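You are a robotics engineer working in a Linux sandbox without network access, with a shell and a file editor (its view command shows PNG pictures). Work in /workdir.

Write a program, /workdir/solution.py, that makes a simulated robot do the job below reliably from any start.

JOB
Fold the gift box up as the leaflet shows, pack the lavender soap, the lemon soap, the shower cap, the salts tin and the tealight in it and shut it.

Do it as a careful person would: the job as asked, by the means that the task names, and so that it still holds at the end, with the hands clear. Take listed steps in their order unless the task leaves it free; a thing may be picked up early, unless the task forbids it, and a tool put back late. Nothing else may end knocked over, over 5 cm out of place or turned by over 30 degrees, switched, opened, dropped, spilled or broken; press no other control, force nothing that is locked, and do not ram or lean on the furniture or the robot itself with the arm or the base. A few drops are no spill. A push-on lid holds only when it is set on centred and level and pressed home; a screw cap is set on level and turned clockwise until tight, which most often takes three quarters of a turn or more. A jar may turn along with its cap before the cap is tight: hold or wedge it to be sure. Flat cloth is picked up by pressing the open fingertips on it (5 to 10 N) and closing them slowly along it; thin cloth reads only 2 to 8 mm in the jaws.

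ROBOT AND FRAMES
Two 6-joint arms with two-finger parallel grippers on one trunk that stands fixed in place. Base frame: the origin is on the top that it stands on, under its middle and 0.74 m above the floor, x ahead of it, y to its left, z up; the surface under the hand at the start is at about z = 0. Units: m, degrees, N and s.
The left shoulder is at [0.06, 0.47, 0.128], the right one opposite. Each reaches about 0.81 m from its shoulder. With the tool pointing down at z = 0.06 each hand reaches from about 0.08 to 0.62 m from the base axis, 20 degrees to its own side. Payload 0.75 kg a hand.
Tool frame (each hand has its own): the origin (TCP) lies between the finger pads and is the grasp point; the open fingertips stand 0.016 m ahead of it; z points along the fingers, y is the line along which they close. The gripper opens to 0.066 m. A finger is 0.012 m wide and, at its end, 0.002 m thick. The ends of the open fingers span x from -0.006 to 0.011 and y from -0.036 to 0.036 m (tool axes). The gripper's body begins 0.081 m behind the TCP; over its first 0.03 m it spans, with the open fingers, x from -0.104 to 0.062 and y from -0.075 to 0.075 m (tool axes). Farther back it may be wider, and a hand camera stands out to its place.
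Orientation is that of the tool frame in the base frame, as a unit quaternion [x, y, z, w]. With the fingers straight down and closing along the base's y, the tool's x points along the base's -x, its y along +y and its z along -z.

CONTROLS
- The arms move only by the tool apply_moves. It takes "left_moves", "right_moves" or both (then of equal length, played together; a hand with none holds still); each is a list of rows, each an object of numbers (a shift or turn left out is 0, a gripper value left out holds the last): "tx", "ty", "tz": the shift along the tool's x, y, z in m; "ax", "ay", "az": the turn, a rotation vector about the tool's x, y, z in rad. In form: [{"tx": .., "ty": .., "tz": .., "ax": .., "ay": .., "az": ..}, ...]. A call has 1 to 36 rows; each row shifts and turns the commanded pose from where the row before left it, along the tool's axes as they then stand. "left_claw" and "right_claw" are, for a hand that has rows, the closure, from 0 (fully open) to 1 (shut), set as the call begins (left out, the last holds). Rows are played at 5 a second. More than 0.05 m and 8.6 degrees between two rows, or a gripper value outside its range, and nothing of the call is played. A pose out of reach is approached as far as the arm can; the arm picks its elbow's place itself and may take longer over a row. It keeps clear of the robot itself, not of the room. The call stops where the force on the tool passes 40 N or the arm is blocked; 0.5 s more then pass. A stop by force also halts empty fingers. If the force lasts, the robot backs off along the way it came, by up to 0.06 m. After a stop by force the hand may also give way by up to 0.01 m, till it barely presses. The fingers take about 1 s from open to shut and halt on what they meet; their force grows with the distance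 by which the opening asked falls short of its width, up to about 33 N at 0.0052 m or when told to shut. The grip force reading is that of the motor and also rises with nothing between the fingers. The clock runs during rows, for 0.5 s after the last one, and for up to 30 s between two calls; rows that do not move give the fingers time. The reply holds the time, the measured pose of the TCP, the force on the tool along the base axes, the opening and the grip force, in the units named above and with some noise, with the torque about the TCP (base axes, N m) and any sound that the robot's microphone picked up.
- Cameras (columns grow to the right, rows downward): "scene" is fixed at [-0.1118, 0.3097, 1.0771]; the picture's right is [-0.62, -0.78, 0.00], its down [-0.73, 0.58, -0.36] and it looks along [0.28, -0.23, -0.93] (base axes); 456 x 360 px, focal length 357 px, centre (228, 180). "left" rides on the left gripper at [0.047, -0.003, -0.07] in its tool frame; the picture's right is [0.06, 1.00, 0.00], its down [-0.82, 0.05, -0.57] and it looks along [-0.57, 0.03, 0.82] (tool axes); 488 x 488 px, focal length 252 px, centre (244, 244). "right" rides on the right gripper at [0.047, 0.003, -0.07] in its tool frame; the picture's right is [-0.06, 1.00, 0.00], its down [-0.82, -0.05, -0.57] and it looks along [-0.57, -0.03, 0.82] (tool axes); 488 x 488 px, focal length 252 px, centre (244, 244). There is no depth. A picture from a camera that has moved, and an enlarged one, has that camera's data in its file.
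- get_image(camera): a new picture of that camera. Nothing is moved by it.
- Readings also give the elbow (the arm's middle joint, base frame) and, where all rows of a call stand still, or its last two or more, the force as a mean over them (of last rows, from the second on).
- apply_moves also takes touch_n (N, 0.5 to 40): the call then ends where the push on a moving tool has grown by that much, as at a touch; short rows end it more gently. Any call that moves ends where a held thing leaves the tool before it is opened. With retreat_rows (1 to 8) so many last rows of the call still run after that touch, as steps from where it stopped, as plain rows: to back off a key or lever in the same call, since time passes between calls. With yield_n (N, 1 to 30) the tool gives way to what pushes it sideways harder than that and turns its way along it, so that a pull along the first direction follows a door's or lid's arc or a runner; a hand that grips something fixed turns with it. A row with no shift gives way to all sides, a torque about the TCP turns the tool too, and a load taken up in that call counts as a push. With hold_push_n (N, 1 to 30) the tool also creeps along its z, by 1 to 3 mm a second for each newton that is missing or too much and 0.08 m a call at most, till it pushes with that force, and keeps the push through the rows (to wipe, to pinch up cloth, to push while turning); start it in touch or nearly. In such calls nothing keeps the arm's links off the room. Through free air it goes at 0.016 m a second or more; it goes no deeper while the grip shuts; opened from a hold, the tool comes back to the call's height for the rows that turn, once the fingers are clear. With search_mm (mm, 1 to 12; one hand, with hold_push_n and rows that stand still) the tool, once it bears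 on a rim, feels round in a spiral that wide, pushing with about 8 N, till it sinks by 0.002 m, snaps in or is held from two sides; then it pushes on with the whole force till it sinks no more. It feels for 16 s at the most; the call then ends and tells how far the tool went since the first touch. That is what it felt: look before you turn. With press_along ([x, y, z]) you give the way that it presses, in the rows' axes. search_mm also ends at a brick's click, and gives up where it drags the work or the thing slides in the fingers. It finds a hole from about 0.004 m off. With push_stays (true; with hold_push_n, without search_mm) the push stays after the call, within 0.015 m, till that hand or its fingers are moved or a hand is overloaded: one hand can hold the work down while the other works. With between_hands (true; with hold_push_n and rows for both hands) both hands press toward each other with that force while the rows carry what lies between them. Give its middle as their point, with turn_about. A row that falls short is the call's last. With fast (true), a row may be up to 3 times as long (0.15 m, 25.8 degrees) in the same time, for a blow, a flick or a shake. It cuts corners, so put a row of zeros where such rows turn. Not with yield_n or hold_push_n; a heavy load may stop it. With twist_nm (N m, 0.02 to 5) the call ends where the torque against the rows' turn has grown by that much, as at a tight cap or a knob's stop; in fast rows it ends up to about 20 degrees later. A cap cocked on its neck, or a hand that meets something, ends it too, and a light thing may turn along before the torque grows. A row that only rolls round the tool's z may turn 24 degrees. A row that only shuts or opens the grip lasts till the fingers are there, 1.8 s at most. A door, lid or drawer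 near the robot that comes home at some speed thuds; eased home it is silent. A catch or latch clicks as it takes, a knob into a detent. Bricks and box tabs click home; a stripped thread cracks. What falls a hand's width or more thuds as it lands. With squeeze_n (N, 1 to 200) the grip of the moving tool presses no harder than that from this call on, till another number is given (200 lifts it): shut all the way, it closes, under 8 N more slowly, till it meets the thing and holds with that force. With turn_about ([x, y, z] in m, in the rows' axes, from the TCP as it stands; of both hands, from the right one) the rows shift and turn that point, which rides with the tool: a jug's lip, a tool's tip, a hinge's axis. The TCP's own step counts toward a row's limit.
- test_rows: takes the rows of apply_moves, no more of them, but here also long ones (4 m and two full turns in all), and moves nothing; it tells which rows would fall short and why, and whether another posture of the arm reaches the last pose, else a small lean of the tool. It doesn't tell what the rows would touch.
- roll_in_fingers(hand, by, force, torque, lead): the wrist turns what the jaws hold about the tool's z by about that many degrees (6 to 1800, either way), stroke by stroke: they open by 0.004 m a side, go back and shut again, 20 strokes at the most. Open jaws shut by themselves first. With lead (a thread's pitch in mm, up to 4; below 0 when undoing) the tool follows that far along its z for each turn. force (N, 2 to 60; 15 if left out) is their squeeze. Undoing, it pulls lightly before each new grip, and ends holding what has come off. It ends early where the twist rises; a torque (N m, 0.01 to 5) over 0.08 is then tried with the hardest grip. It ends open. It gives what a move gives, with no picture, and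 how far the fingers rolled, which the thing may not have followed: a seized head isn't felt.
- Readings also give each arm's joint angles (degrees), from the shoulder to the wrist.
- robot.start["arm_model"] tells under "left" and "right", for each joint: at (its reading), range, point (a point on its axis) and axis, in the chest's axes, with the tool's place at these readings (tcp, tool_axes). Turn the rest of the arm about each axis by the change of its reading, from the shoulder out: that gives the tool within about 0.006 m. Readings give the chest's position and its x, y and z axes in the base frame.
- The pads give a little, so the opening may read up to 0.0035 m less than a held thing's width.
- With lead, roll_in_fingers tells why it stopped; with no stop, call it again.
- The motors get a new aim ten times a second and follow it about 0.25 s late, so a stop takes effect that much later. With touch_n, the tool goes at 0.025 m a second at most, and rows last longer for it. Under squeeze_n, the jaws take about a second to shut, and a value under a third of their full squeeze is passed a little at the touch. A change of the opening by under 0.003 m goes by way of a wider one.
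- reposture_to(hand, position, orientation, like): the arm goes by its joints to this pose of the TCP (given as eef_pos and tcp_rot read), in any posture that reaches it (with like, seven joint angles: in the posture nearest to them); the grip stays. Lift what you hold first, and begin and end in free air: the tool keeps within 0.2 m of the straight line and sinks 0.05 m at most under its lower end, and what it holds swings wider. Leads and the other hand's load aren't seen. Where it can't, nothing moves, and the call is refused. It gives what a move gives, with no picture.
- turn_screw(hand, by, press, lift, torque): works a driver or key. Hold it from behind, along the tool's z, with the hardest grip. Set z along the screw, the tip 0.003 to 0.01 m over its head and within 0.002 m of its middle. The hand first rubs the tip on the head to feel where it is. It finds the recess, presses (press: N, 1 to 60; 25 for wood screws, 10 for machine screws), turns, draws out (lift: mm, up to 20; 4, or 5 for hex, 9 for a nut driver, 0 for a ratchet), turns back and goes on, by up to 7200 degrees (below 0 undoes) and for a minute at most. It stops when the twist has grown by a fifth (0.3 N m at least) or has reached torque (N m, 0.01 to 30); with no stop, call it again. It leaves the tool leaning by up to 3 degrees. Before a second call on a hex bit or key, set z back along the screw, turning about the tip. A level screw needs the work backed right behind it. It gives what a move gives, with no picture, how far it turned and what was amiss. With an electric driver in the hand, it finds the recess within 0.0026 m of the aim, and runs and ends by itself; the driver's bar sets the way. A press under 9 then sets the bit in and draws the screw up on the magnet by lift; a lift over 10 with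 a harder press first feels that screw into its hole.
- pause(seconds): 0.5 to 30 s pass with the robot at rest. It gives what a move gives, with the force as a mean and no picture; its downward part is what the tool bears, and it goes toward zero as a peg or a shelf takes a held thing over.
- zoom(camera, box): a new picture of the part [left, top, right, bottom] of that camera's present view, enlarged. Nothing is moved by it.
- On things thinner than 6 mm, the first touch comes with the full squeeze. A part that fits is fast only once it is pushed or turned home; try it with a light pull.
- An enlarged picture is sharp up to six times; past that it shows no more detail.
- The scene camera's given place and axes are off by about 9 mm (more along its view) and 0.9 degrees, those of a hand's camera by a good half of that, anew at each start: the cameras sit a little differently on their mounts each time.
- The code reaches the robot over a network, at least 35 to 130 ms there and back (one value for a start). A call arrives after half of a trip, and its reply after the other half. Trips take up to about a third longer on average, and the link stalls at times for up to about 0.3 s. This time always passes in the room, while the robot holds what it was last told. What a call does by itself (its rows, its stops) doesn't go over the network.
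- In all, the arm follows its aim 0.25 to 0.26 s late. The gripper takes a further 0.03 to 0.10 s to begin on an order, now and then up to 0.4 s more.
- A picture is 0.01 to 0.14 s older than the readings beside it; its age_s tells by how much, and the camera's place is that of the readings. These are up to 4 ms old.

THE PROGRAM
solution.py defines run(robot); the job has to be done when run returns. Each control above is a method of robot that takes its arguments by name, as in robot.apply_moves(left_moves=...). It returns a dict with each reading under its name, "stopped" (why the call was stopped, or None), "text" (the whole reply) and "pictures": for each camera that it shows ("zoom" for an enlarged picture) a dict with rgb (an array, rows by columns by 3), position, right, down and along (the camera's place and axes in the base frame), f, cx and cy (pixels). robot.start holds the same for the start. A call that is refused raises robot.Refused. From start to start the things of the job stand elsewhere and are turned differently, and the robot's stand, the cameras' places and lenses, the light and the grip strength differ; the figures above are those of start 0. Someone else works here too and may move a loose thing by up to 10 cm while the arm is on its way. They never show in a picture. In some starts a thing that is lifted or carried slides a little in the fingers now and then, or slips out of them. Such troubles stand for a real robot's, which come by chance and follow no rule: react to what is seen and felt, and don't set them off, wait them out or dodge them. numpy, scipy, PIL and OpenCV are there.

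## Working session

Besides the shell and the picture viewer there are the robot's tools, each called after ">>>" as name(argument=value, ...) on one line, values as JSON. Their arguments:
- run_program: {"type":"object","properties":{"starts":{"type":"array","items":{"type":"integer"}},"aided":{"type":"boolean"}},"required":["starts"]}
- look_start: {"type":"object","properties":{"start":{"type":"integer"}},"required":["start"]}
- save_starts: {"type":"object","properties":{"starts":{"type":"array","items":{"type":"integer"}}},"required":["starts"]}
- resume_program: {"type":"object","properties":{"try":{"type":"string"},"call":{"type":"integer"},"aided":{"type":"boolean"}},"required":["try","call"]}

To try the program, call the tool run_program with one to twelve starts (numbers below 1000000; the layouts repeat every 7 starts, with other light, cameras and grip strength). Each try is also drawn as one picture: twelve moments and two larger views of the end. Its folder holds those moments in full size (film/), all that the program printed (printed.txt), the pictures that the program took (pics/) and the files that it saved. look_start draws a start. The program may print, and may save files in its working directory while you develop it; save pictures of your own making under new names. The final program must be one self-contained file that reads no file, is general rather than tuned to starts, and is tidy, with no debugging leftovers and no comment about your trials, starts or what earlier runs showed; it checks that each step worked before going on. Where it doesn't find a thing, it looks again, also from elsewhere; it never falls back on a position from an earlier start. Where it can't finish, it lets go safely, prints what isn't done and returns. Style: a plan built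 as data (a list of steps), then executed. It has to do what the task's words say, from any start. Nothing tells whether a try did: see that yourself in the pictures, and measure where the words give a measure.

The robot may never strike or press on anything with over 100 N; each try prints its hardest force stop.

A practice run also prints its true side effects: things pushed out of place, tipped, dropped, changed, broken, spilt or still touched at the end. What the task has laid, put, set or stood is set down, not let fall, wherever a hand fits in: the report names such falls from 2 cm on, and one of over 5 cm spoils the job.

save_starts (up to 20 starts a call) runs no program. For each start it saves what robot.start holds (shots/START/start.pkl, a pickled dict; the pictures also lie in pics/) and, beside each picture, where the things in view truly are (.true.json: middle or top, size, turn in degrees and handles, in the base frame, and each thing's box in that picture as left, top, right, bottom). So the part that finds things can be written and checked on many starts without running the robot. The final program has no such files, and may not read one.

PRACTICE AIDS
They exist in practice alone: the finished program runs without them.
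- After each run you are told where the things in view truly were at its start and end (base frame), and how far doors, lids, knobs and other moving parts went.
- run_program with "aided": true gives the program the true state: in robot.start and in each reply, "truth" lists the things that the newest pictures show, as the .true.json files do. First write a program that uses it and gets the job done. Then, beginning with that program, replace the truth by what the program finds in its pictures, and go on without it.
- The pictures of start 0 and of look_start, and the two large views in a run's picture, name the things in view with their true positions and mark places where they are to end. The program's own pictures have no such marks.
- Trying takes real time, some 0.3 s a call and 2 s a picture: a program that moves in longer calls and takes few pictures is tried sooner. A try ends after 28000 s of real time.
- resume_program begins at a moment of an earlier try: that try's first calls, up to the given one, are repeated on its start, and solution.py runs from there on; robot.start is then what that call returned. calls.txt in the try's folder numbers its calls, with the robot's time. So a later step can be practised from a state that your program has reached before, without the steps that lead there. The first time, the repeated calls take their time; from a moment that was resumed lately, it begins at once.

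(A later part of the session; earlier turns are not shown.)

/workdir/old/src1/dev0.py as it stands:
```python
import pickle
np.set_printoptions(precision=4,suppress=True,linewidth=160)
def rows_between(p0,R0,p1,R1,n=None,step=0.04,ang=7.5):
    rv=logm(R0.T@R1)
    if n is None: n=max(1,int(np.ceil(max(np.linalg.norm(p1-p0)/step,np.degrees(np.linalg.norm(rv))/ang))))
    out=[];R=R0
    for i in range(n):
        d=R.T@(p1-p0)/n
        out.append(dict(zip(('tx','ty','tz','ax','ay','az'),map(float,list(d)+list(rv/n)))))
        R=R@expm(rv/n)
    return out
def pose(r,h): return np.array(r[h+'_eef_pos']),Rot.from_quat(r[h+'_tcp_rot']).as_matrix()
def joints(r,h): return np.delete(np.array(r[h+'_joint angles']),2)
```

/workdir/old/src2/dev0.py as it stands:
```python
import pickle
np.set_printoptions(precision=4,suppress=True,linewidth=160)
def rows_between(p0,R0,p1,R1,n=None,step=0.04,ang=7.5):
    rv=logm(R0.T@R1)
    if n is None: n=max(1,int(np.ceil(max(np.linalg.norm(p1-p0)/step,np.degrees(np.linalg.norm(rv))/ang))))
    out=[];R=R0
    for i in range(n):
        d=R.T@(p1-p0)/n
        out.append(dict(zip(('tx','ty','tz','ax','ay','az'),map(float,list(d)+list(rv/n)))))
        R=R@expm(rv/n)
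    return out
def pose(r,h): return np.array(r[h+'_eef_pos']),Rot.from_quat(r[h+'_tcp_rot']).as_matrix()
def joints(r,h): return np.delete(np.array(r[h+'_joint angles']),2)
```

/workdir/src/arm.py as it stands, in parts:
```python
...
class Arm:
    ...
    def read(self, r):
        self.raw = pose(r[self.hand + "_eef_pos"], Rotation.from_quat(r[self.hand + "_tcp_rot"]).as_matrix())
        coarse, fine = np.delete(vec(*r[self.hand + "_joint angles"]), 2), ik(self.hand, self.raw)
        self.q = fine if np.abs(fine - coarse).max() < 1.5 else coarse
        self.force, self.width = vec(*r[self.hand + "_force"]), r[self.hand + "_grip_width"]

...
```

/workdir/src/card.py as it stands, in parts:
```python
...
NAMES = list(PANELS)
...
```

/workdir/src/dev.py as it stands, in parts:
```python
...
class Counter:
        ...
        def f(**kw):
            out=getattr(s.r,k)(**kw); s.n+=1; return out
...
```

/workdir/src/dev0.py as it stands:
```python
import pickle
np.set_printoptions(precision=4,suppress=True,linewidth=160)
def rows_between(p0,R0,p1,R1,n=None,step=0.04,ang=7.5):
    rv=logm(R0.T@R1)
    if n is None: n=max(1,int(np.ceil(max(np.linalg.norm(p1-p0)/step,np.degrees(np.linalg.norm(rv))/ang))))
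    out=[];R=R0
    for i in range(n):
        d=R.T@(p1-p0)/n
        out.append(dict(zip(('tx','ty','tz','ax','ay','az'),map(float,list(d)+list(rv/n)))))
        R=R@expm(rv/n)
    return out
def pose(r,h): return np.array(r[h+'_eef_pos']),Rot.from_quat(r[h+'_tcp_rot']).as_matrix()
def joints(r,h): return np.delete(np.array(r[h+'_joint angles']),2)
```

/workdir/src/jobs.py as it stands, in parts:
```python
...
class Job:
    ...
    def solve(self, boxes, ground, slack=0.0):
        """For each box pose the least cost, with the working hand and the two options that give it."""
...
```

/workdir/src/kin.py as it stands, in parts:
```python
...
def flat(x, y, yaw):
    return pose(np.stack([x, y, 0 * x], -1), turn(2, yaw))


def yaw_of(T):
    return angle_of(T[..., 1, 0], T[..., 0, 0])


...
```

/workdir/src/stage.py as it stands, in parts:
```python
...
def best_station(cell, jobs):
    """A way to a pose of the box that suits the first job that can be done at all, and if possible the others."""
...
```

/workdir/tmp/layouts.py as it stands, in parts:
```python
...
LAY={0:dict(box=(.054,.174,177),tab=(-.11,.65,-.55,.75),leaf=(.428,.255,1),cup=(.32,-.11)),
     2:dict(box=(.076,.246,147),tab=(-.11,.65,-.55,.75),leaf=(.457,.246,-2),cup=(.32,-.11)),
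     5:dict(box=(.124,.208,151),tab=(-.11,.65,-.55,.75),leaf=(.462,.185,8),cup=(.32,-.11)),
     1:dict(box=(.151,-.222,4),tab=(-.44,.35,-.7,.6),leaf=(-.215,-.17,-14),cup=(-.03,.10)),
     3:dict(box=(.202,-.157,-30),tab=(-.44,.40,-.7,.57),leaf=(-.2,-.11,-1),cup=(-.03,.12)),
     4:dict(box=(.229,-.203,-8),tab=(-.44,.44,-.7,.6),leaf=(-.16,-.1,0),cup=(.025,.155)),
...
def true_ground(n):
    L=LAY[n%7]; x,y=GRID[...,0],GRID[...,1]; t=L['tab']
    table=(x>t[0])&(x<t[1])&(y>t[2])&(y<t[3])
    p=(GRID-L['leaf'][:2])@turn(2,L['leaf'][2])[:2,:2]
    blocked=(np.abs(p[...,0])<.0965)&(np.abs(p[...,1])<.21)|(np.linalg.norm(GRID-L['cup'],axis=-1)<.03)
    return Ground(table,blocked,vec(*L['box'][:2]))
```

```bash
cd /workdir && cat src/ops.py src/dev.py tmp/layouts.py tmp/fmap.py tmp/fake.py show.sh; cat tmp/e.py
```

```text
# ---------------------------------------------------------------- folding
class Team:
    """One hand works on the card while the other pins it; poses and forces are given in the box frame."""

    def __init__(self, cell, hand, work, hold):
        self.cell, self.hand, self.holder, self.work, self.hold = cell, hand, OTHER[hand], work, hold

    def engage(self, width):
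        cell, box = self.cell, self.cell.box
        cell.bring({self.hand: (box @ raised(self.work.keys[0], 0.035), width),
                    self.holder: (box @ raised(self.hold.keys[0], 0.035), 0)})
        cell.confirm(self.hand, box)
        cell.press({self.holder: cell.box @ self.hold.keys[0]})

    def lead(self, path, push=NONE, brace=None, claw=None, **limits):
        cell, R = self.cell, self.cell.box[:3, :3]
        paths, pushes = {self.hand: [cell.box @ T for T in path]}, {self.hand: R @ push}
        if brace is not None:
            paths[self.holder], pushes[self.holder] = [cell.arms[self.holder].aim], R @ brace - (14 + 1.5 * np.linalg.norm(brace)) * Z
        cell.play(paths, pushes, None if claw is None else {self.hand: claw}, **limits)

    def place(self):
        return np.linalg.inv(self.cell.box) @ self.cell.arms[self.hand].pose

    def look(self, **expected):
        self.cell.expect(expected)
        self.cell.look(self.hand)


def meet_edge(team, lever, force):
    """Set the outer fingertip on the table, and let it glide up to a flap's cut edge."""
    team.lead([lever.rim(0, 0.007, height) for height in (0.014, 0.008, 0.004, 0.0015, 0)], -3 * Z)
    team.cell.touched(team.hand, lever.rim(0, 0.007))
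    away = (team.place()[:3, 3] - lever.rim(0)[:3, 3]) @ lever.out
    team.lead([lever.rim(0, share * away) for share in (1, 1, 0.75, 0.5, 0.25, 0)], -7 * lever.out - 4 * Z, 4 * lever.out)
    team.lead([lever.rim(0)], -force * lever.out - 2 * Z)


def nudge(team, lever, force):
    """Lift a flat flap a little by friction on its cut edge; its crease then keeps it just off the table."""
    arm = team.cell.arms[team.hand]
    meet_edge(team, lever, force)
    low = arm.pose[2, 3]
    for height in (0.003, 0.004, 0.005, 0.0065):
        team.lead([lever.rim(0, 0, height)], -force * lever.out)
        if arm.pose[2, 3] - low > 0.002:
            break
    team.lead([lever.rim(0, 0, height)], -0.4 * force * lever.out)
    team.lead([lever.rim(0, more, height) for more in (0.004, 0.011)])


def scuff(team, lever, hinges, top=40):
    """Open a flat flap so far that it stays open by enough for a fingertip to fit under it."""
    cell = team.cell
    for force in (7, 8, 6, 9, 7):
        nudge(team, lever, force)
        meet_edge(team, lever, 10)
        team.lead([lever.rim(a, tilt=12) for a in top * vec(0.12, 0.3, 0.5, 0.75, 1, 1, 1, 1, 1)], -9 * lever.out)
        team.look(**{name: (top / len(hinges), 20) for name in hinges})
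        lifted = sum(cell.angles[name] for name in hinges) > 22
        team.lead([lever.rim(top, 0.012, tilt=12), lever.rim(25, 0.014)], brace=NONE)
        if lifted:
            return
    raise Trouble("the flap does not come up")


def bite(team, lever):
    """Get the outer fingertip under a flap that stands a little open."""
    team.lead([lever.rim(0, more, height) for more, height in ((0.011, 0.008), (0.007, 0.002), (0.002, 0.001), (-0.004, 0.001))],
              -3 * lever.out, NONE, OPEN)


def fold_flap(team, name, top, dwell):
    """Fold a flap over far enough that it springs back to upright."""
    lever = team.work.lever
    scuff(team, lever, [name])
    bite(team, lever)
    team.lead([lever.face(a, OPEN) for a in (13, 26, 39, 52, 65)], -3 * lever.out)
    team.lead([lever.face(65, width) for width in np.linspace(OPEN, NARROW, 4)[1:]], -2 * lever.out, claw=NARROW)
    team.lead([lever.face(a) for a in np.linspace(65, top, 9)[1:]], -2 * lever.out)
    team.look(**{name: (top - 8, 10)})
    team.cell.wait(dwell)
    team.lead([lever.face(a) for a in np.linspace(top, 80, 6)[1:]] + [lever.finger(0.022, 0.075, 12, NARROW)])
    team.look(**{name: (0.6 * top - 5, 10)})


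def tuck_ear(team, name, top, dwell):
    """Take an ear by its upper edge and turn it in far enough that it springs back to square."""
    cell, roll = team.cell, team.work.roll
    start = max(cell.angles[name], -15)

    def swing(a, b):
        return [ear_pose(name, angle, roll) for angle in np.linspace(a, b, int(abs(b - a) / 8) + 2)[1:]]
    grip = ear_pose(name, start, roll, cell.angles["side" + name[-1]])
    team.lead([raised(grip, height) for height in (0.035, 0.024, 0.012, 0)])
    cell.jaws(team.hand, 0, squeeze_n=200)
    team.lead(swing(start, top))
    cell.wait(dwell)
    team.lead(swing(top, 88))
    cell.jaws(team.hand, NARROW)
    team.lead([raised(ear_pose(name, 88, roll), height) for height in (0.02, 0.04)])
    team.look(**{name: (85, 12)})


def crease_back(team, name, top):
    """Lift the lid by a wing, so that it is the back wall's crease that bends, and let it down again."""
    cell, side, roll = team.cell, team.work.side, team.work.roll
    team.lead([raised(wing_pose(side, 0, roll), height) for height in (0.035, 0.024, 0.012, 0)])
    cell.jaws(team.hand, 0, squeeze_n=20)
    team.lead([wing_pose(side, a, roll) for a in np.linspace(3, top, 10)], brace=NONE)
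    cell.wait(3)
    team.lead([wing_pose(side, a, roll) for a in np.linspace(top, 25, 6)[1:]])
    cell.jaws(team.hand, NARROW)
    team.lead([pose(vec(0, -0.2, 1) * height) @ wing_pose(side, 25, roll) for height in (0.02, 0.04, 0.06)])
    team.look(back=(18, 10))


def stand_front(team):
    """Stand the front wall up, with the fingerpad for a ramp, and break the first crease of the wall top."""
    cell, edge, wall = team.cell, team.work.lever, team.work.wall
    scuff(team, edge, ["inner", "top"], 36)
    team.lead(wall.through(OPEN, (124, 10, 15), (120, 3, 25), (113, 1.5, 25), (106, 1.5, 25)), -1.5 * wall.out)
    team.lead(wall.through(OPEN, (103, 15, 25), (97, 28, 25), (88, 42, 25), (74, 55, 25)), -2 * wall.out)
    team.lead(wall.through(OPEN, (55, 64, 24), (36, 72, 21), (18, 77, 18), (1, 78, 15)), -wall.out)
    team.lead(wall.through(OPEN, (-7, 77, 15), (-14, 74, 15), (-20, 68, 15), (-23, 60, 15), (-24, 53, 15)), -3 * wall.out - 3 * Z, 3 * wall.out)
    cell.wait(4)
    team.lead(wall.through(OPEN, (-20, 68, 15), (0, 80, 15), (30, 85, 15), (60, 105, 15), (95, 108, 20)), brace=NONE)
    team.look(front=(40, 15), top=(52, 20), inner=(10, 20))


def roll_front(team):
    """With one finger outside the front wall, lead the inner wall over with the other, and pinch its tabs home."""
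    cell, wall = team.cell, team.work.wall
    team.lead(wall.through(0.045, (95, 108, 20), (110, 80, 26), (105, 52, 26)), claw=0.045)
    team.lead(wall.through(0.045, (88, 52, 26), (70, 52, 26), (55, 49, 26), (40, 46, 26)), brace=NONE)
    team.lead(wall.through(0.045, (30, 43, 26), (20, 41, 26), (10, 41, 26), (2, 41, 26)))
    team.lead(wall.through(0.04, (2, 41, 20), (2, 41, 12), (2, 41, 5)), claw=0.04)
    team.lead(wall.through(0.035, (2, 34, 0)), claw=0.035)
    team.lead(wall.through(0.03, (2, 26, 0), (2, 18, 0), (2, 8, 0)), claw=0.03)
    team.lead(wall.through(0.018, (2, 8, 0)), claw=0.018)
    clicks = cell.clicks
    team.lead(wall.through(0, *[(-2, 8, 0)] * 4), claw=0, squeeze_n=200)
    for _ in range(6):
        if cell.clicks >= clicks + 2:
            break
        team.lead(wall.through(0, *[(-2, 8, tilt) for tilt in (4, 8, 4, 0, -4, -8, -4, 0) * 2]))
    team.lead(wall.through(0, *[(-2, 9, 0)] * 3), claw=NARROW)
    team.lead(wall.through(0, (-2, 30, 0), (-2, 55, 0), (-2, 80, 0)))
    team.look(front=(88, 10), top=(82, 15), inner=(97, 20))


import pickle, time
np.set_printoptions(precision=4,suppress=True,linewidth=160)
def say(*a):
    with open('log.txt','a') as f: print(*a,file=f)
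class Counter:
    def __init__(s,robot,n=0): s.r=robot; s.n=n; s.start=robot.start; s.Refused=robot.Refused
    def __getattr__(s,k):
        def f(**kw):
            out=getattr(s.r,k)(**kw); s.n+=1; return out
        return f
exec(open('/workdir/tmp/layouts.py').read())
class Lab(Motion):
    def __init__(s,robot,state=None):
        Motion.__init__(s,Counter(robot))
        s.arms['left'].offset=vec(0.33,-0.48,0.42,0.29,-1.07,2.6); s.arms['right'].offset=vec(-0.45,0.23,-0.41,0.45,0.57,1.77)
        s.ground=true_ground(4); s.items={a[0]:Item(*a) for a in ITEMS}
        for t in json.load(open('/workdir/shots/4/pics/000_scene.true.json'))['things']: s.put(t)
        if state:
            d=pickle.load(open('/workdir/runs/%s/st%d.pkl'%state,'rb')); s.robot.n=state[1]
            for h in SIGN: d['arms'][h].pop('aim',0); s.arms[h].__dict__.update(d['arms'][h])
            s.box=d['box']; s.angles.update(d['angles'])
            for k,v in d['items'].items():
                if v.ndim==2: s.items[k].pose=v
                else: s.items[k].pose[:2,3]=v[:2]
    def put(s,t):
        if t['name'] in s.items: i=s.items[t['name']]; i.pose=raised(flat(*t['centre'][:2],t['yaw']),t['centre'][2]-i.size[2]/2)
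    def save(s):
        pickle.dump(dict(arms={h:a.__dict__ for h,a in s.arms.items()},box=s.box,angles=s.angles,items={k:v.pose for k,v in s.items.items()}),open('st%d.pkl'%s.robot.n,'wb'))
    def play(s,paths,*a,**k):
        try: Motion.play(s,paths,*a,**k)
        finally:
            for h in paths:
                A=s.arms[h]; T=A.pose; B=s.box[:3,:3].T
                say(s.robot.n,h[0],'t%.0f'%s.reply['t'],'err',np.round(B@(T-paths[h][-1])[:3,3]*1000,1),'F',np.round(B@A.force),'w',round(A.width*1000,1),s.reply['stopped'] or '',[l for l in s.reply['text'].split(chr(10)) if 'click' in l or 'sound' in l or 'hear' in l] or '')
                if np.linalg.norm((T-paths[h][-1])[:3,3])>.02: say('TEXT',[l for l in s.reply['text'].split(chr(10)) if 'reach' in l],np.round(A.q))
            s.save()
        if s.verbose: s.look(s.verbose)
    verbose=None
    def expect(s,e): pass
    def touched(s,*a): pass
    def slid(s,box):
        for i in s.items.values():
            if s.holds(i): i.pose=box@np.linalg.inv(s.box)@i.pose
        s.box=box; say('  * slide to',box[:2,3],round(yaw_of(box),1))
    def confirm(s,hand,box): s.look(hand)
    def spot(s,hand,item):
        s.look(hand); say('  * item',item.name,item.pose[:3,3],round(yaw_of(item.pose)),'in box',apply(np.linalg.inv(s.box),item.pose[:3,3]))
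    def grasp_seen(s,hand,item,grasp): s.look(hand); say('  * held',item.name,(np.linalg.inv(item.pose)@s.arms[hand].pose)[:3,3]); return grasp
    def look(s,cam='scene'):
        r=s.robot.get_image(camera=cam)
        for x in r['truth']: s.put(x)
        t={x['name'][9:]:x for x in r['truth'] if x['name'].startswith('gift box')}
        if '' in t:
            ys=[t['']['yaw']]
            for k,o in (('front wall',180),('back wall',0),('right side',-90),('left side',90),('lid',0)):
                if k in t: ys.append((angle_of(t[k]['axis'][1],t[k]['axis'][0])-o+180)%360-180)
            s.box=flat(*t['']['centre'][:2],np.mean([y for y in ys if abs(y-ys[0])<1.2]))
        seen={}
        for k,x in t.items():
            if 'now' in x:
                k=k.replace('lid ','').replace('wall top','top').replace(' wall','')
                k=k[6:]+'+' if k.startswith('right') else k[5:]+'-' if k.startswith('left') else k
                if abs(x['now']-s.angles.get(k,0))>.35: seen[k]=x['now']
                s.angles[k]=x['now']
        say('  *',s.robot.n,cam,s.box[:2,3],round(yaw_of(s.box),1),t['']['tilt'] if '' in t else None,seen)
        s.save()
import json
# approximate true grounds, real frame
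LAY={0:dict(box=(.054,.174,177),tab=(-.11,.65,-.55,.75),leaf=(.428,.255,1),cup=(.32,-.11)),
     2:dict(box=(.076,.246,147),tab=(-.11,.65,-.55,.75),leaf=(.457,.246,-2),cup=(.32,-.11)),
     5:dict(box=(.124,.208,151),tab=(-.11,.65,-.55,.75),leaf=(.462,.185,8),cup=(.32,-.11)),
     1:dict(box=(.151,-.222,4),tab=(-.44,.35,-.7,.6),leaf=(-.215,-.17,-14),cup=(-.03,.10)),
     3:dict(box=(.202,-.157,-30),tab=(-.44,.40,-.7,.57),leaf=(-.2,-.11,-1),cup=(-.03,.12)),
     4:dict(box=(.229,-.203,-8),tab=(-.44,.44,-.7,.6),leaf=(-.16,-.1,0),cup=(.025,.155)),
     6:dict(box=(.168,-.202,2),tab=(-.44,.42,-.7,.6),leaf=(-.15,-.08,0),cup=(.01,.16))}
def true_ground(n):
    L=LAY[n%7]; x,y=GRID[...,0],GRID[...,1]; t=L['tab']
    table=(x>t[0])&(x<t[1])&(y>t[2])&(y<t[3])
    p=(GRID-L['leaf'][:2])@turn(2,L['leaf'][2])[:2,:2]
    blocked=(np.abs(p[...,0])<.0965)&(np.abs(p[...,1])<.21)|(np.linalg.norm(GRID-L['cup'],axis=-1)<.03)
    return Ground(table,blocked,vec(*L['box'][:2]))
import os; os.environ['OPENBLAS_NUM_THREADS']='1'
import sys,time
exec(''.join(open(f'/workdir/src/{n}.py').read() for n in ('kin','body','card','ground','jobs'))+open('tmp/layouts.py').read())
sys.path.insert(0,'tmp'); from mont import mont
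A={}
jobs={}; second={}
t=time.time()
for n in ('side+','side-'): jobs[n]=flap_job(n,A,155); second[n]=flap_job(n,{'side'+'+-'[n[-1]=='+']:86},155)
A={**A,'side+':86,'side-':86}
for n in ('front ear+','front ear-','back ear+','back ear-'): jobs[n]=ear_job(n,A,165)
A={**A,'front ear+':85,'front ear-':85,'back ear+':90,'back ear-':90}
jobs['front']=front_job('front',A,0)
A={**A,'front':90,'top':82,'inner':97,'front ear+':90,'front ear-':90}
for n in ('wing+','wing-'): jobs[n]=flap_job(n,A,165); second[n]=flap_job(n,{**A,'wing'+'+-'[n[-1]=='+']:90},165)
A={**A,'wing+':90,'wing-':90}
jobs['flap']=flap_job('flap',A,170)
print(time.time()-t,{k:j.pair.shape for k,j in jobs.items()})
xs,ys=np.meshgrid(np.arange(.4,.039,-.02),np.arange(.16,-.341,-.02),indexing='ij')
ims=[];lab=[]
for arg in sys.argv[1:]:
    L,*d=map(int,arg.split(',')); g=true_ground(L); m=-1 if L in(0,2,5) else 1; yaw=LAY[L]['box'][2]+m*(d[0] if d else 0)
    for n,j in jobs.items():
        real=n[:-1]+'+-'[n[-1]=='+'] if m<0 and n[-1] in '+-' else n
        j=second[real] if n in('side-','wing-') else jobs[real]
        c,ch=j.solve(flat(xs.ravel(),m*ys.ravel(),yaw+0*xs.ravel()),g)
        im=np.zeros((xs.size,3),'u1')
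        for k,(a,b) in enumerate(zip(c,ch)):
            if b: v=255-min(a,4)*45; im[k]=(0,v,0) if (b[0]=='right')==(m>0) else (v,v*.6,0)
        im=cv2.resize(im.reshape(*xs.shape,3),None,fx=6,fy=6,interpolation=0)
        for x in (.1,.2,.3):
            for y in (.1,0,-.1,-.2,-.3): cv2.circle(im,(int((.16-y)/.02*6+3),int((.4-x)/.02*6+3)),1,(0,0,255) if y else (255,255,255),-1)
        ims.append(np.pad(im,((16,2),(0,3),(0,0)),constant_values=200)); lab.append(f'{n} {arg}')
mont(ims,10,'tmp/a.png',1,lab)
# kinematic stand-in for the robot, to catch coding errors before a real run
import os; os.environ['OPENBLAS_NUM_THREADS']='1'
import pickle,sys,os,time,json,numpy as np
src=open('/workdir/solution.py').read(); G={}; exec(compile(src,'solution.py','exec'),G); globals().update({k:v for k,v in G.items() if not k.startswith('__')})
class Fake:
    class Refused(Exception): pass
    def __init__(s,n):
        s.start=pickle.load(open(f'/workdir/shots/{n}/start.pkl','rb')); s.t=0
        s.start['truth']=json.load(open(f'/workdir/shots/{n}/pics/000_scene.true.json'))['things']
        s.T={h:pose(s.start[h+'_eef_pos'],Rotation.from_quat(s.start[h+'_tcp_rot']).as_matrix()) for h in SIGN}; s.w={h:.066 for h in SIGN}
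    def reply(s):
        r=dict(t=s.t,stopped=None,text='',truth=s.start['truth'],pictures=s.start['pictures'])
        for h,T in s.T.items():
            r.update({h+'_eef_pos':T[:3,3],h+'_tcp_rot':Rotation.from_matrix(T[:3,:3]).as_quat(),h+'_joint angles':np.insert(ik(h,T),2,0),h+'_force':[0,0,0],h+'_grip_width':s.w[h]})
        return r
    def apply_moves(s,**k):
        for h in SIGN:
            rows=k.get(h+'_moves',[]); assert len(rows)<=36
            for r in rows:
                v=[r.get(x,0) for x in ROW]; assert np.linalg.norm(v[:3])<=.05 and np.linalg.norm(v[3:])<=.15
                s.T[h]=s.T[h]@pose(v[:3],expm(v[3:]))
            if rows: n=len(rows)
            if h+'_claw' in k: assert rows; s.w[h]=.044 if k.get('squeeze_n')==16 else .066*(1-k[h+'_claw'])
        s.t+=n*.2+.6; return s.reply()
    def pause(s,seconds): s.t+=seconds; return s.reply()
    def get_image(s,camera): r=s.reply(); r["truth"]=[]; return r
os.makedirs('/tmp/fake',exist_ok=True); os.chdir('/tmp/fake'); os.system('rm -f log.txt')
_play=Motion.play
def _p(s,paths,*a,**k):
    f=s.robot.r
    for h in SIGN: f.T[h]=s.arms[h].command
    return _play(s,paths,*a,**k)
Motion.play=_p
def _exp(s,e):
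    for k,v in e.items(): s.angles[k]=v[0]
G['Lab'].expect=_exp
t=time.time(); f=Fake(int(sys.argv[1]) if len(sys.argv)>1 else 4); G['run'](f); print('ok sim',round(f.t),'cpu',round(time.time()-t,1))
d=$(ls -dt runs/*/ | head -1); echo $d; cat $d/printed.txt | tail -12; cat $d/log.txt | sed 's,  *, ,g;s,\[ ,[,g' | cut -c1-200 | tail -${3:-60}
[ -n "$1" ] && python3 tmp/mont.py ${1:-3} ${2:-1} $(ls $d/pics/*.png | grep -v /000_)
def run(robot):
    c=Lab(robot,('067_start4',125)); c.look('left'); c.look()
    for a in c.arms.values(): a.firmness=1.
    name,team=stage(c,{'front':front_job('front',c.angles,90)}); say('===== front')
    c.verbose=team.hand
    stand_front(team); roll_front(team); c.look()
```

```bash
cd /workdir && cat > tmp/feas.py <<'EOF'
import os; os.environ['OPENBLAS_NUM_THREADS']='1'
import sys,time
exec(''.join(open(f'/workdir/src/{n}.py').read() for n in ('kin','body','card','item','ground','jobs','arm','motion','stage'))+open('tmp/layouts.py').read())
class C: pass
for L in map(int,sys.argv[1:]):
    c=C(); c.ground=true_ground(L); c.box=flat(*np.array(LAY[L]['box'],float)); c.angles=dict.fromkeys(NAMES,0.); c.items={}
    print('layout',L)
    groups=[({'side+':(flap_job,158,88),'side-':(flap_job,158,88)}),
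      {n:(ear_job,t,87) for n,t in (('front ear+',152),('front ear-',152),('back ear+',165),('back ear-',165))},
      {'front':(front_job,90,89)},{'wing+':(flap_job,156,90),'wing-':(flap_job,156,90)},{'flap':(flap_job,100,62)},{'back':(back_job,60,20)},{'lid':(lid_job,105,90)}]
    for g in groups:
        g=dict(g)
        while g:
            t=time.time()
            jobs={n:f(n,c.angles,top) for n,(f,top,_) in g.items()}
            solved={n:j.solve(c.box[None],c.ground,.001) for n,j in jobs.items()}
            n=min(solved,key=lambda n:solved[n][0][0]); moved=''
            if solved[n][0][0]>=3:
                try:
                    way=best_station(c,jobs); c.box=way[-1]; moved='slide %d'%len(way)
                except Trouble as e: print('  FAIL',list(g),e); break
                solved={n:j.solve(c.box[None],c.ground,.004) for n,j in jobs.items()}
                n=min(solved,key=lambda n:solved[n][0][0])
            print('  %-12s cost %.1f %s box %.3f %.3f %.0f %s  (%.0fs)'%(n,solved[n][0][0],solved[n][1][0][0],*c.box[:2,3],yaw_of(c.box),moved,time.time()-t),flush=True)
            c.angles[n]=g.pop(n)[2]
            if n=='front': c.angles.update(top=81,inner=99)
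EOF
(python3 tmp/feas.py 0 2 5 > tmp/feasA.txt 2>&1 &) ; python3 tmp/feas.py 1 3 4 6 > tmp/feasB.txt 2>&1; cat tmp/feasA.txt tmp/feasB.txt
```

```text
layout 0
  side-        cost 1.1 right box 0.054 0.174 177   (0s)
  side+        cost 0.7 left box 0.080 0.175 158 slide 8  (2s)
  front ear-   cost 1.0 left box 0.080 0.175 158   (0s)
  front ear+   cost 0.1 left box 0.164 0.050 172 slide 17  (3s)
  back ear-    cost 0.3 right box 0.164 0.050 172   (0s)
  back ear+    cost 0.4 right box 0.164 -0.075 172 slide 11  (2s)
  front        cost 1.2 left box 0.164 -0.075 172   (0s)
  wing+        cost 0.8 right box 0.164 0.000 172 slide 7  (2s)
  wing-        cost 0.8 right box 0.164 0.000 172   (0s)
  flap         cost 0.4 right box 0.152 0.075 -172 slide 7  (4s)
  back         cost 0.1 right box 0.164 0.050 -180 slide 3  (2s)
  lid          cost 1.5 right box 0.164 0.050 -180   (0s)
layout 2
  side+        cost 0.7 left box 0.104 0.150 150 slide 9  (3s)
  side-        cost 0.7 right box 0.104 0.150 150   (0s)
  front ear-   cost 1.0 left box 0.104 0.150 150   (0s)
  back ear-    cost 0.1 right box 0.176 0.000 158 slide 23  (4s)
  front ear+   cost 0.2 left box 0.176 0.000 158   (0s)
  back ear+    cost 0.4 right box 0.176 -0.075 165 slide 7  (2s)
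  front        cost 1.2 left box 0.176 -0.075 165   (0s)
  wing+        cost 0.8 right box 0.176 0.000 165 slide 7  (2s)
  wing-        cost 0.8 right box 0.176 0.000 165   (0s)
  flap         cost 0.9 right box 0.188 0.025 150 slide 6  (4s)
  back         cost 0.7 right box 0.188 0.025 150   (0s)
  lid          cost 2.5 right box 0.188 0.025 150   (0s)
layout 1
  side+        cost 1.1 right box 0.151 -0.222 4   (0s)
  side-        cost 1.8 right box 0.151 -0.222 4   (0s)
  front ear+   cost 1.4 right box 0.151 -0.222 4   (0s)
  back ear+    cost 0.0 left box 0.188 -0.100 -8 slide 11  (4s)
  front ear-   cost 0.4 right box 0.188 -0.100 -8   (0s)
  back ear-    cost 0.8 left box 0.188 -0.100 -8   (0s)
  front        cost 2.6 right box 0.188 -0.100 -8   (0s)
  wing-        cost 0.5 left box 0.188 -0.100 -8   (0s)
  wing+        cost 0.7 left box 0.152 -0.100 -8 slide 3  (3s)
  flap         cost 0.4 left box 0.152 -0.100 -8   (0s)
  back         cost 0.0 left box 0.164 -0.050 -8 slide 5  (2s)
  lid          cost 1.2 left box 0.164 -0.050 -8   (0s)
layout 3
  side+        cost 1.6 right box 0.202 -0.157 -30   (0s)
  side-        cost 2.6 right box 0.202 -0.157 -30   (0s)
  front ear-   cost 1.5 right box 0.202 -0.157 -30   (0s)
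  back ear-    cost 1.6 left box 0.202 -0.157 -30   (0s)
  front ear+   cost 2.3 right box 0.202 -0.157 -30   (0s)
  back ear+    cost 0.1 right box 0.200 -0.125 -15 slide 6  (2s)
  front        cost 0.8 right box 0.212 -0.125 0 slide 6  (2s)
  wing+        cost 0.5 left box 0.212 -0.125 0   (0s)
  wing-        cost 0.6 left box 0.212 -0.125 0   (0s)
  flap         cost 0.4 left box 0.212 -0.125 0   (0s)
  back         cost 1.6 right box 0.212 -0.125 0   (0s)
  lid          cost 0.6 left box 0.212 -0.125 0   (0s)
layout 4
  side+        cost 1.0 right box 0.229 -0.203 -8   (0s)
  side-        cost 1.5 right box 0.229 -0.203 -8   (0s)
  front ear+   cost 0.6 right box 0.229 -0.203 -8   (0s)
  back ear+    cost 1.2 right box 0.229 -0.203 -8   (0s)
  front ear-   cost 0.2 right box 0.260 -0.100 -7 slide 9  (3s)
  back ear-    cost 0.4 left box 0.260 -0.100 -7   (0s)
  front        cost 0.8 right box 0.260 -0.100 -7   (0s)
  wing-        cost 0.7 left box 0.260 -0.100 -7   (0s)
  wing+        cost 0.5 left box 0.236 -0.100 -7 slide 2  (2s)
  flap         cost 0.4 left box 0.236 -0.100 -7   (0s)
  back         cost 0.1 left box 0.236 -0.100 -7   (0s)
  lid          cost 0.6 left box 0.236 -0.100 -7   (0s)
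layout 6
  side+        cost 1.1 right box 0.168 -0.202 2   (0s)
  side-        cost 1.1 right box 0.168 -0.202 2   (0s)
  front ear+   cost 1.0 right box 0.168 -0.202 2   (0s)
  back ear+    cost 0.0 left box 0.200 -0.100 -7 slide 9  (3s)
  front ear-   cost 0.4 right box 0.200 -0.100 -7   (0s)
  back ear-    cost 0.5 left box 0.200 -0.100 -7   (0s)
  front        cost 2.0 right box 0.200 -0.100 -7   (0s)
  wing+        cost 0.5 left box 0.200 -0.100 -7   (0s)
  wing-        cost 1.2 left box 0.200 -0.100 -7   (0s)
  flap         cost 0.4 left box 0.200 -0.100 -7   (0s)
  back         cost 1.0 left box 0.200 -0.100 -7   (0s)
  lid          cost 0.6 left box 0.200 -0.100 -7   (0s)
```

```bash
cd /workdir && cat tmp/calib.py tmp/cal3.py; cat tmp/mont.py; cat shots/4/pics/000_scene.json; python3 -c "
import json
for t in json.load(open('shots/4/pics/000_scene.true.json'))['things']: print(t)
" | cut -c1-330
```

```text
import sys
exec(open('/workdir/src/kin.py').read()+open('/workdir/src/card.py').read()+open('/workdir/src/dev0.py').read())
sys.path.insert(0,'/workdir/tmp')
from mont import mont
from scipy.optimize import least_squares
def proj(P,C,Rc,pic):
    d=(P-C)@Rc
    return np.c_[d[:,0]/d[:,2]*pic['f']+pic['cx'],d[:,1]/d[:,2]*pic['f']+pic['cy']],d[:,2]
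def samp(im,uv): return cv2.remap(im,np.float32(uv[...,0]-.5),np.float32(uv[...,1]-.5),cv2.INTER_LINEAR,borderMode=cv2.BORDER_REPLICATE)
def fitcam(pic,c,yaw,draw=False):
    rgb=pic['rgb'].astype('f4'); teal=rgb[...,1]-rgb[...,0]; lum=rgb.mean(2)
    dark=cv2.dilate(((rgb.max(2)<75)&(teal<18)).astype('u1'),np.ones((3,3)))
    dark=cv2.dilate(cv2.morphologyEx(dark,cv2.MORPH_OPEN,np.ones((9,9))),np.ones((5,5))).astype('f4')
    Rb=rz(yaw); C0=Rb.T@(pic['position']-c); R0=Rb.T@np.array([pic['right'],pic['down'],pic['along']]).T
    x=np.zeros(6)
    cam=lambda x:(C0+x[:3],expm(x[3:])@R0)
    out3=np.c_[S_OUT,np.zeros(len(S_OUT))]
    for rng in (30,20,14,10,6,4,3,3,3):
        C,Rc=cam(x)
        P=np.c_[S_XY,np.full(len(S_XY),CARD)]
        P[(((C-P)*out3).sum(1)>0)&(S_CREASE<0),2]=0
        uv,z=proj(P,C,Rc,pic)
        tang=proj(P+0.001*np.c_[-S_OUT[:,1],S_OUT[:,0],0*z],C,Rc,pic)[0]-uv
        n=np.c_[tang[:,1],-tang[:,0]]; n/=np.linalg.norm(n,axis=1)[:,None]
        n*=np.sign(((proj(P+0.001*out3,C,Rc,pic)[0]-uv)*n).sum(1))[:,None]
        tang/=np.linalg.norm(tang,axis=1)[:,None]
        free=np.ones(len(P),bool)
        for nm in NAMES: free&=~inside(PANELS[nm][3],S_XY+0.004*S_OUT)
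        ok=(z>0.02)&(uv>4).all(1)&(uv<484).all(1)&((free&(S_CREASE<0))|((S_CREASE>=0)&(rng<=4)))
        ts=np.arange(-rng-3,rng+3.01,.5)
        U=uv[:,None]+ts[None,:,None]*n[:,None]
        T=np.mean([samp(teal,U+k*tang[:,None]) for k in(-1.5,0,1.5)],0); L=np.mean([samp(lum,U+k*tang[:,None]) for k in(-3,-1.5,0,1.5,3)],0); D=samp(dark,U)
        g=(T[:,4:-8]+T[:,5:-7]-T[:,7:-5]-T[:,8:-4])/2
        cr=((L[:,:-12]+L[:,12:])/2-(L[:,5:-7]+L[:,6:-6]+L[:,7:-5])/3)*5
        g=np.where((S_CREASE>=0)[:,None],cr,g)
        g[D[:,6:-6]>0]=0
        k=np.clip((g*(1-.3*np.abs(ts[6:-6])/rng)).argmax(1),1,g.shape[1]-2); i=np.arange(len(k))
        a,b,cc=g[i,k-1],g[i,k],g[i,k+1]
        off=ts[6:-6][k]+.5*np.clip((a-cc)/(2*(a-2*b+cc)-1e-6),-1,1)
        ok&=(b>15)&(a>0)&(cc>0)
        tgt=uv+off[:,None]*n
        def res(x):
            r=((proj(P[ok],*cam(x),pic)[0]-tgt[ok])*n[ok]).sum(1)
            return np.r_[r,x[:3]/0.01*.3,x[3:]/0.06*.3]
        s=least_squares(res,x,loss='cauchy',f_scale=max(.5,rng/6),x_scale=[.01]*3+[.05]*3); x=s.x
    C,Rc=cam(x); r=res(x)[:-6]
    cov=np.linalg.inv(s.jac.T@s.jac)
    im=None
    if draw:
        im=np.ascontiguousarray(pic['rgb'][...,::-1])
        for u,o in zip(proj(P,C,Rc,pic)[0],ok):
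            if np.abs(u).max()<1e3: cv2.circle(im,tuple(np.int32((u-.5)*16)),16,(0,255,255) if o else (0,0,255),-1,cv2.LINE_AA,4)
    return Rb@C+c,Rb@Rc,ok.sum(),np.median(np.abs(r)),np.sqrt(np.diag(cov)),im,(np.nonzero(ok)[0],r,z[ok],n[ok])
if __name__=='__main__':
  allr=[]
  for run in ('006_start4','006_start11'):
    log=pickle.load(open(f'/workdir/runs/{run}/log.pkl','rb')); ims=[]
    for r in log:
        h=r['hand']; pic=r['pictures'][h]
        C,Rc,n,m,sd,im,det=fitcam(pic,vec(.229,-.2025,0),-8.2,True); ims.append(im)
        p,R=pose(r,h); R0=np.array([pic['right'],pic['down'],pic['along']]).T
        dR=Rc@R0.T; pt=C+dR@(p-pic['position'])
        print(h[0],n,round(m,2),'tcp',np.round((pt-p)*1000,1),'rot(tool)',np.round(R.T@np.degrees(logm(dR)),1),'sd',np.round(sd[:3].max()*1000,1),np.round(joints(r,h)))
        allr.append(dict(run=run,h=h,C=C,Rc=Rc,n=n,m=m,sd=sd,q=joints(r,h),p=p,R=R,C0=pic['position'],R0=R0,det=det,cmd=r['cmd']))
    mont(ims[::3],4,f'/workdir/tmp/{run}.png',.8)
  pickle.dump(allr,open('/workdir/tmp/cal.pkl','wb'))
from calib import *
A=[a for a in pickle.load(open('/workdir/tmp/cal.pkl','rb')) if a['n']>120 and a['sd'][:3].max()<.002]
def torques(h,q):
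    pts,ax,p,R=chain(h,q)
    m=[(0.8,(pts[1]+pts[2])/2*.4+pts[2]*.6,1),(0.8,(pts[2]+pts[3])/2,2),(0.9,pts[3]+R@vec(-.02,0,.09),5)]
    return np.array([sum(ax[j]@np.cross(c-pts[j],vec(0,0,-9.8*w)) for w,c,k in m if k>=j) for j in range(6)])
groups=sorted({(a['run'],a['h']) for a in A})
def predict(a,g,sh):
    pts,ax,p,R=chain(a['h'],a['q']); t=torques(a['h'],a['q'])
    dq=np.radians(g[:6]+sh[:6]*t+sh[6:12]*np.tanh(t/np.array([1,.3,.3,.05,.05,.03])))
    w=dq@ax; v=(np.cross(ax,a['C0']-pts)*dq[:,None]).sum(0)
    return a['C0']+v+a['R']@g[6:9]/1000, expm(w+a['R']@np.radians(g[9:12]))@a['R0']
def res(x,mode,full=False):
    sh=x[:12]*mode; out=[]
    for a in A:
        g=x[15+12*groups.index((a['run'],a['h'])):][:12]
        C,R=predict(a,g,sh)
        Rb=rz(x[14]); c=vec(.229,-.2025,0)
        Cm=c+Rb@(a['C']-c)+vec(x[12],x[13],0)/1000; Rm=Rb@a['Rc']
        tip=a['R0'].T@(a['p']-a['C0'])
        out.append(np.r_[(Cm+Rm@tip-C-R@tip)*1000,np.degrees(logm(Rm@R.T))/.2])
    if full: return np.array(out)
    return np.r_[np.ravel(out),x[:12]/3,(x[12:15]-[0,-.5,.1])/[.1,.1,.02],np.concatenate([x[15+12*i:][:12]/np.r_[[2]*6,[4]*3,[.5]*3] for i in range(len(groups))])]
for mode in (np.zeros(12),):
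    s=least_squares(res,np.zeros(15+12*len(groups)),args=(mode,),loss='soft_l1')
    o=res(s.x,mode,True)
    print('rms',np.sqrt((o**2).mean(0))*[1,1,1,.2,.2,.2],'shared',np.round(s.x[:15],2))
    for i,g in enumerate(groups): print(g,np.round(s.x[15+12*i:][:12],2))
print(np.round(np.abs(o).max(0),1))
import sys,cv2,numpy as np
def mont(ims,cols,out,scale=1.0,labels=None):
    h=max(i.shape[0] for i in ims);w=max(i.shape[1] for i in ims)
    rows=(len(ims)+cols-1)//cols
    M=np.zeros((rows*h,cols*w,3),np.uint8)
    for k,i in enumerate(ims):
        i=i.copy()
        if labels: cv2.putText(i,str(labels[k]),(3,14),0,0.5,(0,0,255),1,cv2.LINE_AA)
        M[k//cols*h:k//cols*h+i.shape[0],k%cols*w:k%cols*w+i.shape[1]]=i
    if scale!=1: M=cv2.resize(M,None,fx=scale,fy=scale,interpolation=cv2.INTER_AREA if scale<1 else cv2.INTER_CUBIC)
    cv2.imwrite(out,M)
if __name__=='__main__':
    fs=sys.argv[3:]
    mont([cv2.imread(f) for f in fs],int(sys.argv[1]),'/workdir/tmp/a.png',float(sys.argv[2]),[f.split('/')[-1][:-4] for f in fs])
{"position": [0.4425, 0.0312, 1.1152], "right": [0.4439, 0.8961, 0.0], "down": [0.8826, -0.4372, -0.1728], "along": [-0.1548, 0.0767, -0.985], "f": 375.0, "cx": 228.0, "cy": 180.0, "age_s": 0.099}{'name': 'gift box', 'centre': [0.229, -0.203, 0.002], 'size': [0.203, 0.183, 0.003], 'yaw': -8.0, 'tilt': 0, 'foot_top_z': [0.0, 0.003], 'box': [85, 176, 164, 262]}
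{'name': 'lavender soap', 'centre': [0.191, 0.353, 0.01], 'size': [0.062, 0.042, 0.02], 'yaw': 120.0, 'tilt': 0, 'foot_top_z': [0.0, 0.02], 'box': [274, 113, 297, 137]}
{'name': 'gift box inside', 'top': [0.229, -0.201, 0.003], 'size': [0.176, 0.146], 'yaw': -8.0}
{'name': 'lemon soap', 'centre': [0.132, 0.243, 0.01], 'size': [0.062, 0.042, 0.02], 'yaw': -162.0, 'tilt': 0, 'foot_top_z': [0.0, 0.02], 'box': [233, 111, 256, 135]}
{'name': 'shower cap', 'centre': [0.236, 0.468, 0.009], 'size': [0.068, 0.04, 0.018], 'yaw': -178.0, 'tilt': 0, 'foot_top_z': [0.0, 0.018], 'box': [314, 109, 337, 134]}
{'name': 'salts tin', 'centre': [0.221, 0.24, 0.01], 'size': [0.05, 0.05, 0.02], 'yaw': 62.0, 'tilt': 0, 'foot_top_z': [0.0, 0.02], 'box': [249, 140, 266, 158]}
{'name': 'tealight', 'centre': [0.394, 0.271, 0.009], 'size': [0.038, 0.038, 0.018], 'yaw': 116.0, 'tilt': 0, 'foot_top_z': [0.0, 0.018], 'box': [286, 189, 300, 202]}
{'name': 'gift box right front ear', 'centre': [0.339, -0.337, 0.002], 'handles': [[0.331, -0.359, 0.002]], 'moves': 'turns', 'axis': [-0.99, 0.14, 0.0], 'pivot': [0.344, -0.308, 0.002], 'now': -0.0, 'shut_open': [90.0, 0.0], 'box': [85, 262, 109, 283]}
{'name': 'gift box inner wall', 'centre': [0.204, -0.379, 0.002], 'handles': [[0.201, -0.397, 0.002]], 'moves': 'turns', 'axis': [-0.99, 0.14, 0.0], 'pivot': [0.207, -0.353, 0.002], 'now': -0.0, 'shut_open': [90.0, 0.0], 'box': [51, 203, 83, 272]}
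{'name': 'gift box wall top', 'centre': [0.208, -0.35, 0.002], 'moves': 'turns', 'axis': [-0.99, 0.14, 0.0], 'pivot': [0.208, -0.346, 0.002], 'now': -0.0, 'shut_open': [90.0, 0.0], 'box': [66, 202, 85, 267]}
{'name': 'gift box front wall', 'centre': [0.212, -0.32, 0.002], 'moves': 'turns', 'axis': [-0.99, 0.14, 0.0], 'pivot': [0.216, -0.294, 0.002], 'now': -0.0, 'shut_open': [90.0, 0.0], 'box': [68, 195, 104, 268]}
{'name': 'gift box right side', 'centre': [0.355, -0.221, 0.002], 'moves': 'turns', 'axis': [-0.14, -0.99, 0.0], 'pivot': [0.329, -0.217, 0.002], 'now': 0.0, 'shut_open': [90.0, 0.0], 'box': [105, 241, 169, 279]}
{'name': 'gift box left front ear', 'centre': [0.085, -0.301, 0.002], 'handles': [[0.093, -0.325, 0.002]], 'moves': 'turns', 'axis': [-0.99, 0.14, 0.0], 'pivot': [0.089, -0.272, 0.002], 'now': -0.0, 'shut_open': [90.0, 0.0], 'box': [63, 179, 86, 200]}
{'name': 'gift box right back ear', 'centre': [0.372, -0.105, 0.002], 'handles': [[0.371, -0.082, 0.002]], 'moves': 'turns', 'axis': [0.99, -0.14, 0.0], 'pivot': [0.369, -0.134, 0.002], 'now': 0.0, 'shut_open': [90.0, 0.0], 'box': [164, 236, 187, 258]}
```

```bash
cd /workdir && cat tmp/feasA.txt | tail -13; python3 tmp/mont.py 3 1.1 shots/{0,1,2,3,4,5,6,7,8}/pics/000_scene.png; for i in 0 1 2 3 4 5 6 7 8 9; do cat shots/$i/pics/000_scene.json; echo; done
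```

```text
  wing+        cost 0.8 right box 0.176 0.000 165 slide 7  (2s)
  wing-        cost 0.8 right box 0.176 0.000 165   (0s)
  flap         cost 0.9 right box 0.188 0.025 150 slide 6  (4s)
  back         cost 0.7 right box 0.188 0.025 150   (0s)
  lid          cost 2.5 right box 0.188 0.025 150   (0s)
layout 5
  side-        cost 1.1 right box 0.124 0.208 151   (0s)
  side+        cost 0.7 left box 0.116 0.175 158 slide 3  (2s)
  front ear-   cost 0.8 left box 0.116 0.175 158   (0s)
  back ear-    cost 2.0 right box 0.116 0.175 158   (0s)
  front ear+   cost 0.2 left box 0.188 0.025 158 slide 16  (3s)
  back ear+    cost 0.4 right box 0.176 -0.075 165 slide 9  (2s)
  front        cost 1.2 left box 0.176 -0.075 165   (0s)
{"position": [-0.1118, 0.3097, 1.0771], "right": [-0.6226, -0.7826, 0.0], "down": [-0.7289, 0.5798, -0.3641], "along": [0.2849, -0.2266, -0.9314], "f": 356.7, "cx": 228.0, "cy": 180.0, "age_s": 0.058}
{"position": [0.6698, 0.6589, 0.7698], "right": [-0.7535, 0.6575, 0.0], "down": [0.4451, 0.5101, -0.736], "along": [-0.4839, -0.5545, -0.677], "f": 400.4, "cx": 228.0, "cy": 180.0, "age_s": 0.039}
{"position": [-0.1163, -0.0576, 1.1142], "right": [-0.0538, -0.9986, 0.0], "down": [-0.978, 0.0527, -0.2019], "along": [0.2016, -0.0109, -0.9794], "f": 371.8, "cx": 228.0, "cy": 180.0, "age_s": 0.084}
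{"position": [0.3682, 0.4236, 1.0446], "right": [-0.9436, 0.3312, 0.0], "down": [0.3143, 0.8955, -0.3153], "along": [-0.1044, -0.2975, -0.949], "f": 298.6, "cx": 228.0, "cy": 180.0, "age_s": 0.022}
{"position": [0.4425, 0.0312, 1.1152], "right": [0.4439, 0.8961, 0.0], "down": [0.8826, -0.4372, -0.1728], "along": [-0.1548, 0.0767, -0.985], "f": 375.0, "cx": 228.0, "cy": 180.0, "age_s": 0.099}
{"position": [-0.0564, 0.1979, 1.0554], "right": [-0.7066, -0.7077, 0.0], "down": [-0.6733, 0.6723, -0.3077], "along": [0.2178, -0.2174, -0.9515], "f": 371.2, "cx": 228.0, "cy": 180.0, "age_s": 0.092}
{"position": [0.3644, -0.1316, 1.1228], "right": [0.8727, 0.4883, 0.0], "down": [0.478, -0.8542, -0.2046], "along": [-0.0999, 0.1786, -0.9788], "f": 363.2, "cx": 228.0, "cy": 180.0, "age_s": 0.041}
{"position": [-0.3494, 0.6869, 0.7252], "right": [-0.7652, -0.6438, 0.0], "down": [-0.3906, 0.4642, -0.795], "along": [0.5118, -0.6083, -0.6067], "f": 354.5, "cx": 228.0, "cy": 180.0, "age_s": 0.068}
{"position": [0.4851, -0.1262, 1.1031], "right": [0.5859, 0.8104, 0.0], "down": [0.7697, -0.5565, -0.3129], "along": [-0.2536, 0.1833, -0.9498], "f": 356.0, "cx": 228.0, "cy": 180.0, "age_s": 0.11}
{"position": [-0.1619, 0.1382, 1.1262], "right": [-0.3594, -0.9332, 0.0], "down": [-0.8945, 0.3445, -0.2851], "along": [0.266, -0.1025, -0.9585], "f": 349.2, "cx": 228.0, "cy": 180.0, "age_s": 0.072}
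```

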